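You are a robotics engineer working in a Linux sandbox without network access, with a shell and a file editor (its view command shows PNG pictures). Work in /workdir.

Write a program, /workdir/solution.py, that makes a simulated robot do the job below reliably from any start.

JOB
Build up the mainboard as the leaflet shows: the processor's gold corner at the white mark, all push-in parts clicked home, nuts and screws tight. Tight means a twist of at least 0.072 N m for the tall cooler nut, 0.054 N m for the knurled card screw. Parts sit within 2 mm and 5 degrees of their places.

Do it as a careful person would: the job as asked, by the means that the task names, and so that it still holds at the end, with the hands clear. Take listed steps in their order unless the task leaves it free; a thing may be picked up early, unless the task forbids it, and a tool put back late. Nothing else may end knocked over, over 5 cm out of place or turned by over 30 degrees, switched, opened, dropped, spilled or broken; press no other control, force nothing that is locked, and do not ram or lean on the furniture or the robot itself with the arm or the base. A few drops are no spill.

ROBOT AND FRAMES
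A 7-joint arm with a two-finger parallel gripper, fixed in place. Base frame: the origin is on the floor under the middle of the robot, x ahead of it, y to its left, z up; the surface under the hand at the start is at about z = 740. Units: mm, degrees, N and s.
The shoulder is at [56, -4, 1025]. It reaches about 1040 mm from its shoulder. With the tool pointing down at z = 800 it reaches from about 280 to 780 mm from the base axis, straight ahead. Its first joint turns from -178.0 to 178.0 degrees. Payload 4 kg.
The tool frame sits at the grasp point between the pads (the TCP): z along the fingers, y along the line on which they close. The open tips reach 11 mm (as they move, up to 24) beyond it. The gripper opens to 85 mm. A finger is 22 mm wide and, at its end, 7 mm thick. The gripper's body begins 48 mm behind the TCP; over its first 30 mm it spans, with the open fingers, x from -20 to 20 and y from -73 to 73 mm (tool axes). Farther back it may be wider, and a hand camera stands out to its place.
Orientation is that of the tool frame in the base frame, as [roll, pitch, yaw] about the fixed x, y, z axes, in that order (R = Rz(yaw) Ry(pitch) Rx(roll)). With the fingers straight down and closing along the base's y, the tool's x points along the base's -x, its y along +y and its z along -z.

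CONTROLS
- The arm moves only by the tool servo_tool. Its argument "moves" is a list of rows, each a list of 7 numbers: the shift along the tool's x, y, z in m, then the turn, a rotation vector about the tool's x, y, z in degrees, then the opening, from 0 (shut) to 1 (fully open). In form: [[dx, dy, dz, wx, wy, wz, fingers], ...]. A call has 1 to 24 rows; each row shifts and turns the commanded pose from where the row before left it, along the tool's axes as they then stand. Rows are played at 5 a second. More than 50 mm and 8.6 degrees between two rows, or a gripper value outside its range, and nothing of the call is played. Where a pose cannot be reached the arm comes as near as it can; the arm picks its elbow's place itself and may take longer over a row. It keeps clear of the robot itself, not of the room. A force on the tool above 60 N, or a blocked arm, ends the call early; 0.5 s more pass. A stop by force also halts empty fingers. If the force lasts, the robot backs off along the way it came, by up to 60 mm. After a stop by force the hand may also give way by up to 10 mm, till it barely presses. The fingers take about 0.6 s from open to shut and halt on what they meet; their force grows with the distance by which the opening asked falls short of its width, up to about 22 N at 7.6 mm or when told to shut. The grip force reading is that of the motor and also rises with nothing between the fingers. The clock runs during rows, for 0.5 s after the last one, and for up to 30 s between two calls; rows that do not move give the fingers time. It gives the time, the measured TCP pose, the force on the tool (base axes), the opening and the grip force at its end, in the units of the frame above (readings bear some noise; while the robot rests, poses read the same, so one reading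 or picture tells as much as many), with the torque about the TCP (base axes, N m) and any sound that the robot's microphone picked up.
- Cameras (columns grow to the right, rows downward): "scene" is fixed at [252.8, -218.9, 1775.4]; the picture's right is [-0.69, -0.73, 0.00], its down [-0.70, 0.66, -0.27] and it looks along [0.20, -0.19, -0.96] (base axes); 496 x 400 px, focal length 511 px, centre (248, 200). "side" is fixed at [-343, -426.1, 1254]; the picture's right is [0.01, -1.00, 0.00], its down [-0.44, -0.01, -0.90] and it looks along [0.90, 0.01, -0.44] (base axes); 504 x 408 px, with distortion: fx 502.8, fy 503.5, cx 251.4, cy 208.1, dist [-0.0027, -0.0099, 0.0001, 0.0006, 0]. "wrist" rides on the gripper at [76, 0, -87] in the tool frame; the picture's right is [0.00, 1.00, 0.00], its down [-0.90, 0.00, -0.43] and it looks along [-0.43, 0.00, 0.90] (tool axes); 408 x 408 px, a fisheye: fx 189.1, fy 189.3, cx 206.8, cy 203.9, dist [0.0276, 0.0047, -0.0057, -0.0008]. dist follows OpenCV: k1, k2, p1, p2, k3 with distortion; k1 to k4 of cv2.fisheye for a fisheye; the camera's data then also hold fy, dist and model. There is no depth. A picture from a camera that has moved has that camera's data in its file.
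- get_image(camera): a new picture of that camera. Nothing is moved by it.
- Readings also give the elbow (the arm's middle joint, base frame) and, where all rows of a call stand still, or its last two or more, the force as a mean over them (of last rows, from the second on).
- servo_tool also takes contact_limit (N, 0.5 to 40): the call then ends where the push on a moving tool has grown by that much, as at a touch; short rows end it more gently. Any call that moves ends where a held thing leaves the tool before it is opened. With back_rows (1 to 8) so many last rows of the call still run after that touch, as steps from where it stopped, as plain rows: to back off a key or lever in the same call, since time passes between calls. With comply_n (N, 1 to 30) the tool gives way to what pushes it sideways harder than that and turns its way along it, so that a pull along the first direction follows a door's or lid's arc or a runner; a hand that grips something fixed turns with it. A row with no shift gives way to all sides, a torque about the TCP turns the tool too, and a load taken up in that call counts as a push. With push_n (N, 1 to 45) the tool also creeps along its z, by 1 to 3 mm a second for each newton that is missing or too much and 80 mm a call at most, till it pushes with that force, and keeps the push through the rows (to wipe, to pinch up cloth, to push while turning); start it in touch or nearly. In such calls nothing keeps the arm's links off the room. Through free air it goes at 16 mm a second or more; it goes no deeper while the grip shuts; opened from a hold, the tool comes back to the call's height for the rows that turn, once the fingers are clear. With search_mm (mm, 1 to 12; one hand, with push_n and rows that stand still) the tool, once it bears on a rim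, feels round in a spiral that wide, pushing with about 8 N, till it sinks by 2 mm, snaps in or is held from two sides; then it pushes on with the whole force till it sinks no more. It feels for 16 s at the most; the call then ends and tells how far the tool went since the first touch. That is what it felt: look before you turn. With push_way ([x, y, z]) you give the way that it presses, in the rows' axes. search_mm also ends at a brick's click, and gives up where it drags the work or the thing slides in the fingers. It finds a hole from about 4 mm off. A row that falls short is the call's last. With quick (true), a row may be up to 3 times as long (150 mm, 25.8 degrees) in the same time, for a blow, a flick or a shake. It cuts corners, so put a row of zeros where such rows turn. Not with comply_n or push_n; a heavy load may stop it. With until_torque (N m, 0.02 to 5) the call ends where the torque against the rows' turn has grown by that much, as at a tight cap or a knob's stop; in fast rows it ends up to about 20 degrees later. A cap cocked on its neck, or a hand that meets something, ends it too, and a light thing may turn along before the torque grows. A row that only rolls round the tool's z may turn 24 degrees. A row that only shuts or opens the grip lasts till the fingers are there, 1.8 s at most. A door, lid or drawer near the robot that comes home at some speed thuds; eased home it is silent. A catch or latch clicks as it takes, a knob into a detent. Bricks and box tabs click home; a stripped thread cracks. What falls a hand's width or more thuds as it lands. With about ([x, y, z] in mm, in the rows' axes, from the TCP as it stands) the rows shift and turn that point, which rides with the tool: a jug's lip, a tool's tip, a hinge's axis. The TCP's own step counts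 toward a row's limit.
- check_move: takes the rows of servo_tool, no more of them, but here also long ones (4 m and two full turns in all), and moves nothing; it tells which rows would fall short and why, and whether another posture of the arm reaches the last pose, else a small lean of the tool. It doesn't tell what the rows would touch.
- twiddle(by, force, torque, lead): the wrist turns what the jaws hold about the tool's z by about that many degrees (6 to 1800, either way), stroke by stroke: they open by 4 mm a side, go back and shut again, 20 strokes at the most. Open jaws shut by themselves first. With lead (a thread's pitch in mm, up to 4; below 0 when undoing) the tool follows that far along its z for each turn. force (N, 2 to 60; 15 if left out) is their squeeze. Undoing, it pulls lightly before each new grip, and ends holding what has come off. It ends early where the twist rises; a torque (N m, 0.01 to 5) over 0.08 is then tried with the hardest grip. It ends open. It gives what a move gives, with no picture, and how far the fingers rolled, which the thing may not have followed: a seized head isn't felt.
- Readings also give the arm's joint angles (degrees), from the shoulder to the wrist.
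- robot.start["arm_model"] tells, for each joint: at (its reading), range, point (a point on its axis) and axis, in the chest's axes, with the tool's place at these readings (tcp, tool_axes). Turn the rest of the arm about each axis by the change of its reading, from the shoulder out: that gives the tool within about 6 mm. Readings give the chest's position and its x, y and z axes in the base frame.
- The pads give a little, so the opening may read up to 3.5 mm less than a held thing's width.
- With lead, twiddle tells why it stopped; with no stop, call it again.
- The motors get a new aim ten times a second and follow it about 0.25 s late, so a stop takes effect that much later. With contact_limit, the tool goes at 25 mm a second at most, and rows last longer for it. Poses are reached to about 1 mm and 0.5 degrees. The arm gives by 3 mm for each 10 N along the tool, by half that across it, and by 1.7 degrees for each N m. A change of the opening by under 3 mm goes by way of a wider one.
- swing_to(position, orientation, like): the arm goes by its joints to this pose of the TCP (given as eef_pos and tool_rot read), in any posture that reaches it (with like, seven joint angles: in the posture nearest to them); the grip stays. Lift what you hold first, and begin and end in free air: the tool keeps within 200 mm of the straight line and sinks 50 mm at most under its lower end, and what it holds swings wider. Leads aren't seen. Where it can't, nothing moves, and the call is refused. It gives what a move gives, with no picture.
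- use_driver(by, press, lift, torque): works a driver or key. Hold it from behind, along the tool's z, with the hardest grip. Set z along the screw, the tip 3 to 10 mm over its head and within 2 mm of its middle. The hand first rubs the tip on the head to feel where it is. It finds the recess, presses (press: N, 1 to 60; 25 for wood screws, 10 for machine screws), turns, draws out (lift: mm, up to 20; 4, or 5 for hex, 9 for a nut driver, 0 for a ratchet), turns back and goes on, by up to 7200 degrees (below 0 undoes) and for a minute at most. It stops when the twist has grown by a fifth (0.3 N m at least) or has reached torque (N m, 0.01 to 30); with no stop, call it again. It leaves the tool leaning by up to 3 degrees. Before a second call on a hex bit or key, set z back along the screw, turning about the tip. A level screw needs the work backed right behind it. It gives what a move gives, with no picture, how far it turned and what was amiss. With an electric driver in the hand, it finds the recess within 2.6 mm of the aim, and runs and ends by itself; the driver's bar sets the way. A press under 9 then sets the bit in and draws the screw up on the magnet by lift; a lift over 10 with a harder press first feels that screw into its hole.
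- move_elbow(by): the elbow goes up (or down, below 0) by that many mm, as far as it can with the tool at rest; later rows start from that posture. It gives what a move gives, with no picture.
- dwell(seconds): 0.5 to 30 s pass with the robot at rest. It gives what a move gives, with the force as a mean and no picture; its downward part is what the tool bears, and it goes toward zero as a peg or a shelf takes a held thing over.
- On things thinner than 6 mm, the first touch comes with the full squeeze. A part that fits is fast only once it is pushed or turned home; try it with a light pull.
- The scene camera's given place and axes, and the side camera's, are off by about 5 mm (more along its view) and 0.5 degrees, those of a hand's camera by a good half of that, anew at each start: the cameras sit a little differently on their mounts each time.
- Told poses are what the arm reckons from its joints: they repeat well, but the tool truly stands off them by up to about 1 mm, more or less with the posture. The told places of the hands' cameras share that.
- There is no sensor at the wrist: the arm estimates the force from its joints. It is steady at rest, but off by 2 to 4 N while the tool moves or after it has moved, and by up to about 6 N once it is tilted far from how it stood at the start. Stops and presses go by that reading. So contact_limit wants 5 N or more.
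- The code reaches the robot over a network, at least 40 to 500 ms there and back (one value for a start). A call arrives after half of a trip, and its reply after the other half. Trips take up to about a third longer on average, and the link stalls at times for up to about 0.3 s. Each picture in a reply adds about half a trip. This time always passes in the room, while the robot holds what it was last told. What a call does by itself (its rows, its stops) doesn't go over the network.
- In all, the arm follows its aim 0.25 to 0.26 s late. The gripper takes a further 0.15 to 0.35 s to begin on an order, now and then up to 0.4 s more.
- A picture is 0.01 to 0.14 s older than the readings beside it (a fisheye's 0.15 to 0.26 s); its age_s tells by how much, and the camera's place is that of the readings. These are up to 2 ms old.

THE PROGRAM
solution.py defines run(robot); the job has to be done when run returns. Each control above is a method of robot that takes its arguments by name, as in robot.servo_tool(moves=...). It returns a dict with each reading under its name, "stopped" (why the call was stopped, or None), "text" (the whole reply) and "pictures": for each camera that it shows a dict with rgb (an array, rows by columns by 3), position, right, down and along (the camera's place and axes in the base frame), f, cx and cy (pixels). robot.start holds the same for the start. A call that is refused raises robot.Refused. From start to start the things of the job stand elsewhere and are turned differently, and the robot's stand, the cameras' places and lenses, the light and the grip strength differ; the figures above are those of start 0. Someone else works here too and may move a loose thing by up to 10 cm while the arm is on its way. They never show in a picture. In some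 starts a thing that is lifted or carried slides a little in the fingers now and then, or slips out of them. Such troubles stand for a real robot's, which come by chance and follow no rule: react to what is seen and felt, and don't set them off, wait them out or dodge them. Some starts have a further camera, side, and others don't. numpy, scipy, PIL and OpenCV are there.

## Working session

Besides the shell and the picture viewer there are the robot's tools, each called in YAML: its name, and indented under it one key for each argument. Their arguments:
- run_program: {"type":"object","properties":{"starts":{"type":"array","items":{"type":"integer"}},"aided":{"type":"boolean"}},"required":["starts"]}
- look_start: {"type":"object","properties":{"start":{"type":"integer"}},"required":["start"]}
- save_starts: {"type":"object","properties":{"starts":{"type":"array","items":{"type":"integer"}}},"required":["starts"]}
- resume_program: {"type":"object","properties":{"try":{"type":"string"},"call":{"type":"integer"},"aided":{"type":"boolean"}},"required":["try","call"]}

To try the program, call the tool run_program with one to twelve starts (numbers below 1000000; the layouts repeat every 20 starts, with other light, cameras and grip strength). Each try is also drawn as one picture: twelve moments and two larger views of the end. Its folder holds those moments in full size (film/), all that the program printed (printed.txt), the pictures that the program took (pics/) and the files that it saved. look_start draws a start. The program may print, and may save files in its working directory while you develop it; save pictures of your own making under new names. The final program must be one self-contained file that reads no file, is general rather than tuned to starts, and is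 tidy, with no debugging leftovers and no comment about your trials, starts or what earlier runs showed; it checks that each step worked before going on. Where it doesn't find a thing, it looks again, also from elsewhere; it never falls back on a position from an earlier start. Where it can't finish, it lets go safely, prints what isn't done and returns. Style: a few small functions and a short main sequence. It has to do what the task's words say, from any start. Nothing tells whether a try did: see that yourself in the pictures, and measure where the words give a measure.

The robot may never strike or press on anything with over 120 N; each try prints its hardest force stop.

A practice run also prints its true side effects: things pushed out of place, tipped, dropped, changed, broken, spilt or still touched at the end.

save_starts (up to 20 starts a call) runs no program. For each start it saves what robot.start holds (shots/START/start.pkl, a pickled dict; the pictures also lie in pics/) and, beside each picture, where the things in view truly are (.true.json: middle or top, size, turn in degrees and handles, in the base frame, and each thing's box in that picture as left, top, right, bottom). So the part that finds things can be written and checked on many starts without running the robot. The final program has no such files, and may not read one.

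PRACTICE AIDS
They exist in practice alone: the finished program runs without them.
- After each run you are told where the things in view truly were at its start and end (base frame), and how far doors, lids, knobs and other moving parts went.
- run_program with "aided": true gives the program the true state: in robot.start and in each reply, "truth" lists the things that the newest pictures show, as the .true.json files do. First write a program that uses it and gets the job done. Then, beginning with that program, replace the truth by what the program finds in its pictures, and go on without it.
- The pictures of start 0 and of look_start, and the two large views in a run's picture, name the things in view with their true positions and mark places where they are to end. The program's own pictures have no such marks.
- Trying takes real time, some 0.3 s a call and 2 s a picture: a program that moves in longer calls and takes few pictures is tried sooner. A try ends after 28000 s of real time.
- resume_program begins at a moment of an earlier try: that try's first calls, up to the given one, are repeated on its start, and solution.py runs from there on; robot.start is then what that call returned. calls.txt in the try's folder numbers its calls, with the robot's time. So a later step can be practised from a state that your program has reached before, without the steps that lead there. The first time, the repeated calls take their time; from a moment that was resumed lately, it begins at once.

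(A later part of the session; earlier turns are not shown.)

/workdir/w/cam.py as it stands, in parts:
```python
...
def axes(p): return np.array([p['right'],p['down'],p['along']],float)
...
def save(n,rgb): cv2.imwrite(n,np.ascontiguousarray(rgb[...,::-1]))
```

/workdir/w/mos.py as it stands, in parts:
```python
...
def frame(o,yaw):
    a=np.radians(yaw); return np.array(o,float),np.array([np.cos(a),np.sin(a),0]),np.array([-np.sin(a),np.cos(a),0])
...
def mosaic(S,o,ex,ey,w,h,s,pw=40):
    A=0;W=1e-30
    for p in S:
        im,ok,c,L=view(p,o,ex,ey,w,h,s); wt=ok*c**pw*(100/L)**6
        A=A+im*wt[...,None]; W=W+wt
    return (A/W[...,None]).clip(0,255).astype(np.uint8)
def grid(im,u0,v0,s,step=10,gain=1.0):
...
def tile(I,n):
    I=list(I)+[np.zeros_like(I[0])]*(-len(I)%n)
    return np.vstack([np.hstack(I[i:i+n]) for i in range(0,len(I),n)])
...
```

View /workdir/w/t2.png

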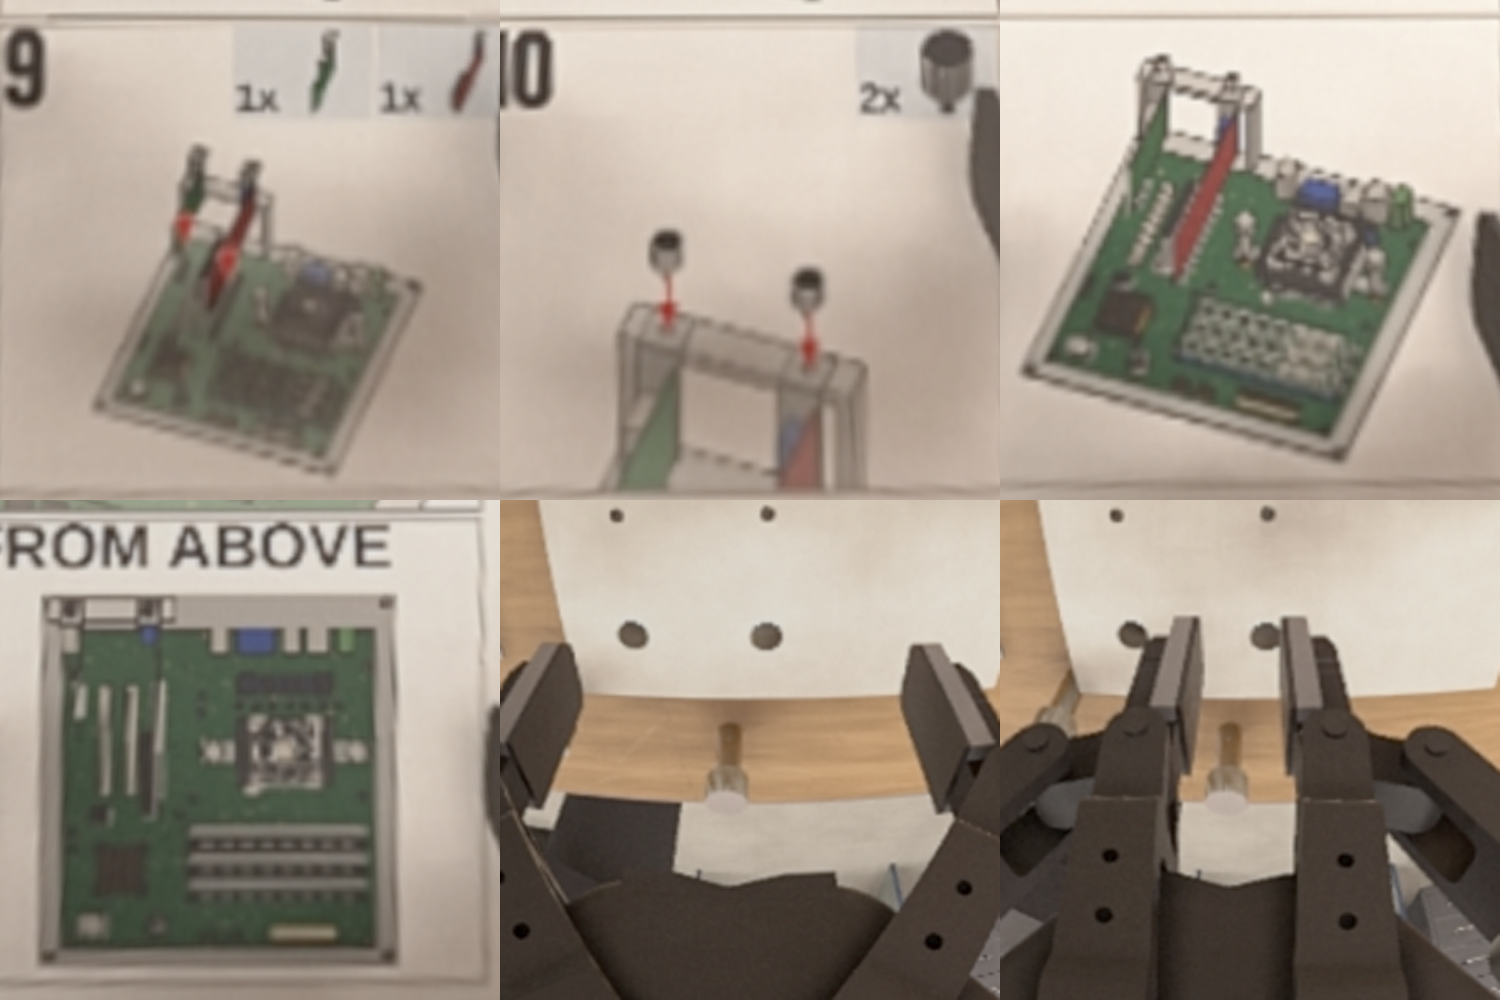

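```bash
cd /workdir/w
python3 -c "
from mos import *
S=pickle.load(open('../runs/006_start0/cal.pkl','rb'))[:28]
o,ex,ey=frame([463,-393,740],-135)
I=[]
for u,v,z,w in [(52,28,14.6,70),(52,80,15,100),(-77,-62,15,70),(-75,-103,14,80),(-10,-64,18,70),(100,-64,18,70)]:
    I.append(grid(mosaic(S,o+ex*u+ey*v+[0,0,z],ex,ey,w,w,500.01/w,12),u,v,500.01/w,10,1.6))
save('t2.png',tile(I,3))
"
```

```text
(no output)
```

View /workdir/w/t2.png

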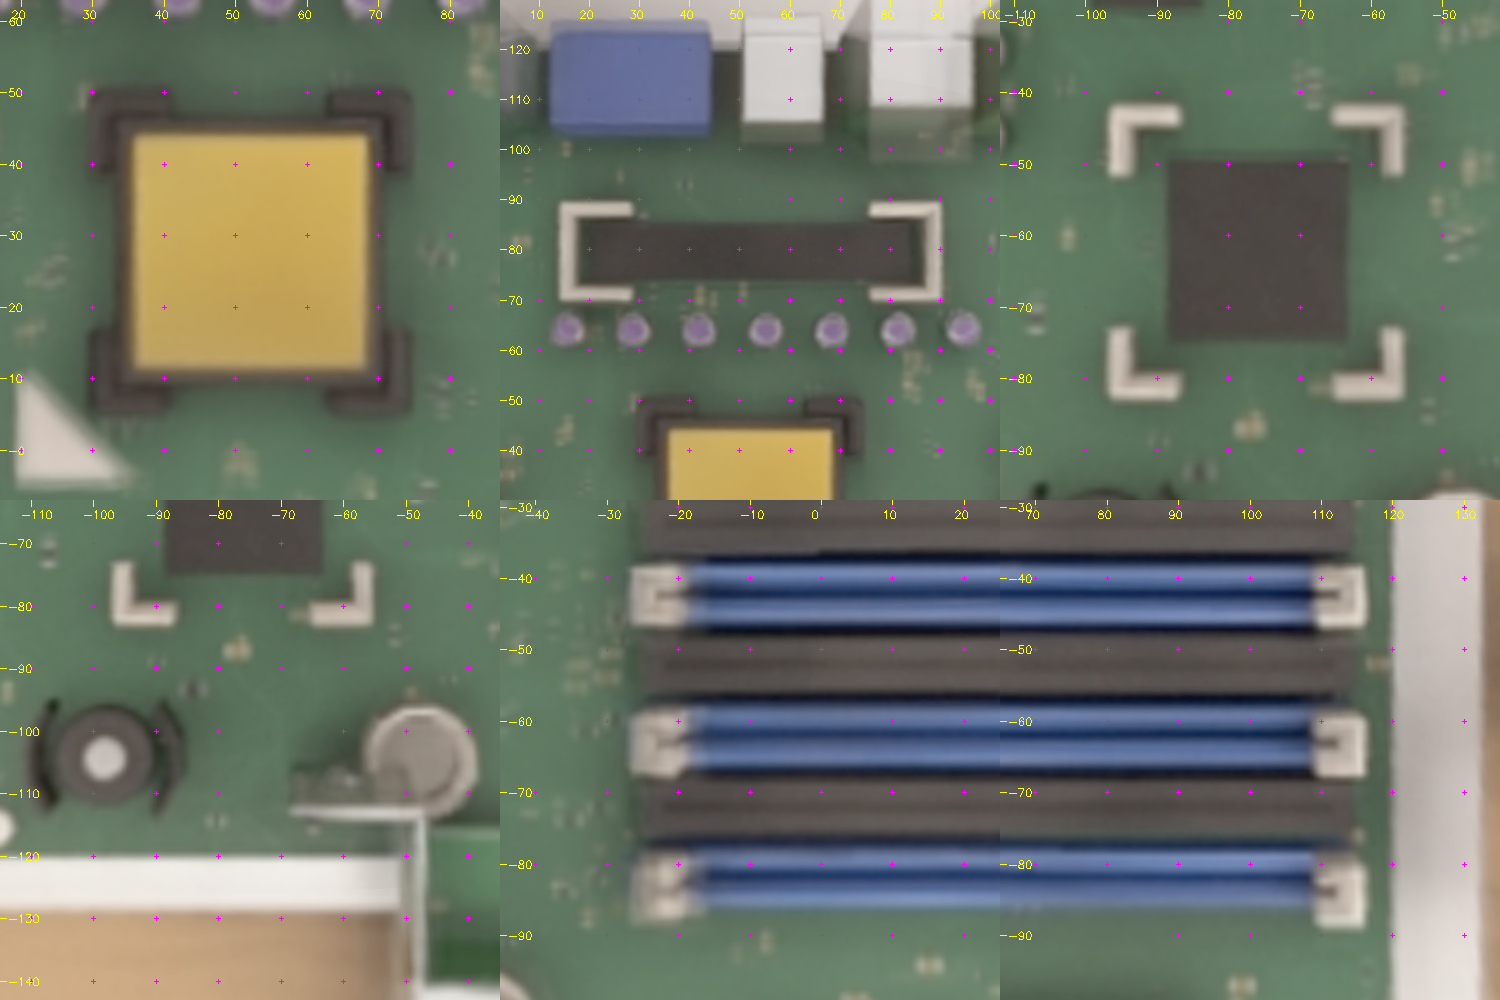

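```bash
mkdir -p /workdir/src; cd /workdir/src; cat > a_geometry.py <<'E'
"""Builds up the mainboard in the leaflet's order.

Every thing is described by a few boxes and rods. These shapes are found in the hand camera's pictures by colour,
fitted to the edges there, and used again to choose grasps that touch nothing else. Lengths are in mm, angles in
degrees, and a pose is a 4 x 4 matrix in the base frame.
"""
import itertools
from dataclasses import dataclass, field
from functools import lru_cache

import cv2
import numpy as np
from scipy.spatial.transform import Rotation

X, Y, Z = np.eye(3)
inv, norm = np.linalg.inv, np.linalg.norm
rng = np.random.default_rng(1)


class Trouble(Exception):
    """A step did not work out."""


# ---------------------------------------------------------------- geometry

def pose(at=(0, 0, 0), turn=(0, 0, 0)):
    """A pose from a place and a rotation vector."""
    result = np.eye(4)
    result[:3, :3] = cv2.Rodrigues(np.radians(np.asarray(turn, float)))[0]
    result[:3, 3] = at
    return result


def spin(axis, angle):
    return pose(turn=np.asarray(axis) * angle)


def turn_of(frame):
    return Rotation.from_matrix(frame[:3, :3]).as_rotvec(degrees=True)


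def yaw_of(frame):
    return np.degrees(np.arctan2(frame[1, 0], frame[0, 0]))


def carry(frame, points):
    return np.asarray(points) @ frame[:3, :3].T + frame[:3, 3]


def nudged(frame, shift, turn):
    """The pose shifted, and turned about its own origin, in base axes."""
    result = pose(turn=turn) @ frame
    result[:3, 3] = frame[:3, 3] + shift
    return result


def unit(vectors):
    return vectors / (norm(vectors, axis=-1, keepdims=True) + 1e-12)


def box(paint, x0, x1, y0, y1, z0, z1):
    return paint, False, (min(x0, x1), min(y0, y1), z0), (max(x0, x1), max(y0, y1), z1)


def slab(paint, x, y, length, width, z0, z1):
    return box(paint, x - length / 2, x + length / 2, y - width / 2, y + width / 2, z0, z1)


def rod(paint, x, y, diameter, z0, z1):
    return paint, True, *slab(paint, x, y, diameter, diameter, z0, z1)[2:]


class Shape:
    """Boxes and upright rods, each with its paint."""

    def __init__(self, *solids, step=1.5):
        paints, rods, low, high = zip(*solids)
        self.paint = np.array([list(PAINTS).index(name) for name in paints])
        self.rod, self.low, self.high, self.step = np.array(rods), np.array(low, float), np.array(high, float), step
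        self.middle, self.half = (self.low + self.high) / 2, (self.high - self.low) / 2
        self.centre = (self.low.min(0) + self.high.max(0)) / 2
        self.radius = norm(self.high.max(0) - self.centre)
        angles = np.linspace(0, 2 * np.pi, 12, endpoint=False)
        ring = [(np.cos(a), np.sin(a), z) for a in angles for z in (-1, 1)]
        cube = list(itertools.product((-1, 1), repeat=3))
        self.corners = [m + h * (ring if r else cube) for m, h, r in zip(self.middle, self.half, self.rod)]
        self.hull = np.vstack(self.corners)

    def depth(self, points):
        """How deep each point lies in each solid; below zero it is outside."""
        offset = points[:, None] - self.middle
        gap = self.half - abs(offset)
        radial = self.half[:, 0] - np.hypot(offset[..., 0], offset[..., 1])
        return np.minimum(gap[..., 2], np.where(self.rod, radial, gap[..., :2].min(-1)))

    def cast(self, eye, rays):
        """For each ray from the eye, the distance to the first solid and that solid's number."""
        rays = np.where(abs(rays) < 1e-7, 1e-7, rays).astype(np.float32)
        near, far = [], []
        for k in range(3):
            a, b = (np.outer(1 / rays[:, k], (side[:, k] - eye[k]).astype(np.float32)) for side in (self.low, self.high))
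            near.append(np.minimum(a, b))
            far.append(np.maximum(a, b))
        enter, leave = np.maximum(near[0], near[1]), np.minimum(far[0], far[1])
        if self.rod.any():
            offset, flat = self.middle[self.rod, :2] - eye[:2], (rays[:, :2] ** 2).sum(1)[:, None]
            along = rays[:, :2] @ offset.T / flat
            chord = along ** 2 - ((offset ** 2).sum(1) - self.half[self.rod, 0] ** 2) / flat
            chord = np.sign(chord) * np.sqrt(abs(chord))
            enter[:, self.rod], leave[:, self.rod] = along - chord, along + chord
        enter, leave = np.maximum(enter, near[2]), np.minimum(leave, far[2])
        enter[(enter > leave) | (enter < 0)] = np.inf
        return enter.min(1), enter.argmin(1)

    def spaced(self, half):
        count = max(1, round(2 * half / self.step))
        return ((np.arange(count) + 0.5) / count * 2 - 1) * half

    @lru_cache
    def rims(self):
        """Rows of point, tangent and solid's number along all edges that are not buried."""
        rows = []
        for n, (middle, half) in enumerate(zip(self.middle, self.half)):
            if self.rod[n]:
                for a, z in itertools.product(self.spaced(np.pi * half[0]) / half[0], (-1, 1)):
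                    rows.append([*(middle + half * (np.cos(a), np.sin(a), z)), -np.sin(a), np.cos(a), 0, n])
                continue
            for k, a, b in itertools.product(range(3), (-1, 1), (-1, 1)):
                corner, tangent = middle + half * np.roll((0, a, b), k), np.eye(3)[k]
                rows += [[*(corner + s * tangent), *tangent, n] for s in self.spaced(half[k]) if half[k] > 0.7]
        rows = np.array(rows)
        return rows[self.depth(rows[:, :3]).max(1) < 0.01]

    def edges(self, eye):
        """The rims, and the rods' outlines as seen from the eye."""
        rows = [self.rims()]
        for n in np.flatnonzero(self.rod & (self.half[:, 2] > 0.7)):
            offset, radius = eye - self.middle[n], self.half[n, 0]
            opening = np.arccos(min(1, radius / (norm(offset[:2]) + 1e-9)))
            for a in np.arctan2(offset[1], offset[0]) + np.array([-opening, opening]):
                rows.append([[*(self.middle[n] + (radius * np.cos(a), radius * np.sin(a), z)), *Z, n]
                             for z in self.spaced(self.half[n, 2])])
        return np.vstack(rows)

    @lru_cache
    def skin(self):
        """Points spread evenly over the open surface, their normals, their paints and the surface's area."""
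        faces = self.half.prod(1, keepdims=True) / self.half * 8
        face = rng.choice(faces.size, 3000, p=faces.ravel() / faces.sum())
        solid, axis = face // 3, np.eye(3)[face % 3]
        normal = axis * rng.choice((-1, 1), (len(face), 1))
        spot = rng.uniform(-1, 1, normal.shape) * (1 - axis) + normal
        mantle = self.rod[solid] & (axis[:, 2] == 0)
        spot[mantle, :2] = normal[mantle, :2] = unit(spot[mantle, :2])
        points = self.middle[solid] + spot * self.half[solid]
        bare = self.depth(points + 0.02 * normal).max(1) < 0
        bare &= ~self.rod[solid] | (norm(spot[:, :2], axis=1) < 1.001)
        return points[bare], normal[bare], self.paint[solid][bare], faces.sum() * bare.mean()


@dataclass(eq=False)
class Thing:
    """A shape somewhere; its pose is None while its place is not known."""
    name: str
    shape: Shape
    pose: np.ndarray = None

    def centre(self):
        return carry(self.pose, self.shape.centre)

    def at(self, frame):
        return Thing(self.name, self.shape, frame)


def cast(things, eye, rays):
    """For each ray the distance to what it meets first, and that solid's paint (-1 for nothing)."""
    distance, paint = np.full(len(rays), np.inf), np.full(len(rays), -1)
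    for thing in things:
        offset = thing.centre() - eye
        near = np.flatnonzero(offset @ offset - np.maximum(rays @ offset, 0) ** 2 < thing.shape.radius ** 2)
        if len(near):
            reach, solid = thing.shape.cast(carry(inv(thing.pose), eye), rays[near] @ thing.pose[:3, :3])
            first = reach < distance[near]
            distance[near[first]], paint[near[first]] = reach[first], thing.shape.paint[solid[first]]
    return distance, paint


E
cd ../w; python3 -c "
from mos import *
S=pickle.load(open('../runs/006_start0/cal.pkl','rb'));G=pickle.load(open('../runs/007_start0/cal.pkl','rb'))
I=[]
def add(S,c,yaw,w,pw=12):
    o,ex,ey=frame(c,yaw); I.append(grid(mosaic(S,o,ex,ey,w,w,500.01/w,pw),0,0,500.01/w,20 if w>100 else 10,1.3))
add(S[28:40]+G[19:22],[260,-520,754],-135,200)
add(S[40:43]+G[17:19],[390,-655,748],-133,170)
add(G[:12],[640,-275,748],-145,230)
add(G[3:6],[612,-438,826],-135,130,30)
add(S[52:55],[560,-167,770],-136,140,30)
o,ex,ey=frame([708,-334,785],-22+90)
I.append(grid(mosaic([G[i] for i in (7,12,13)],o-ey*6,-ex,np.array([0,0,1.]),180,180,500.01/180,6),0,0,500.01/180,20,1.3))
save('t2.png',tile(I,3))
"
```

```text
(no output)
```

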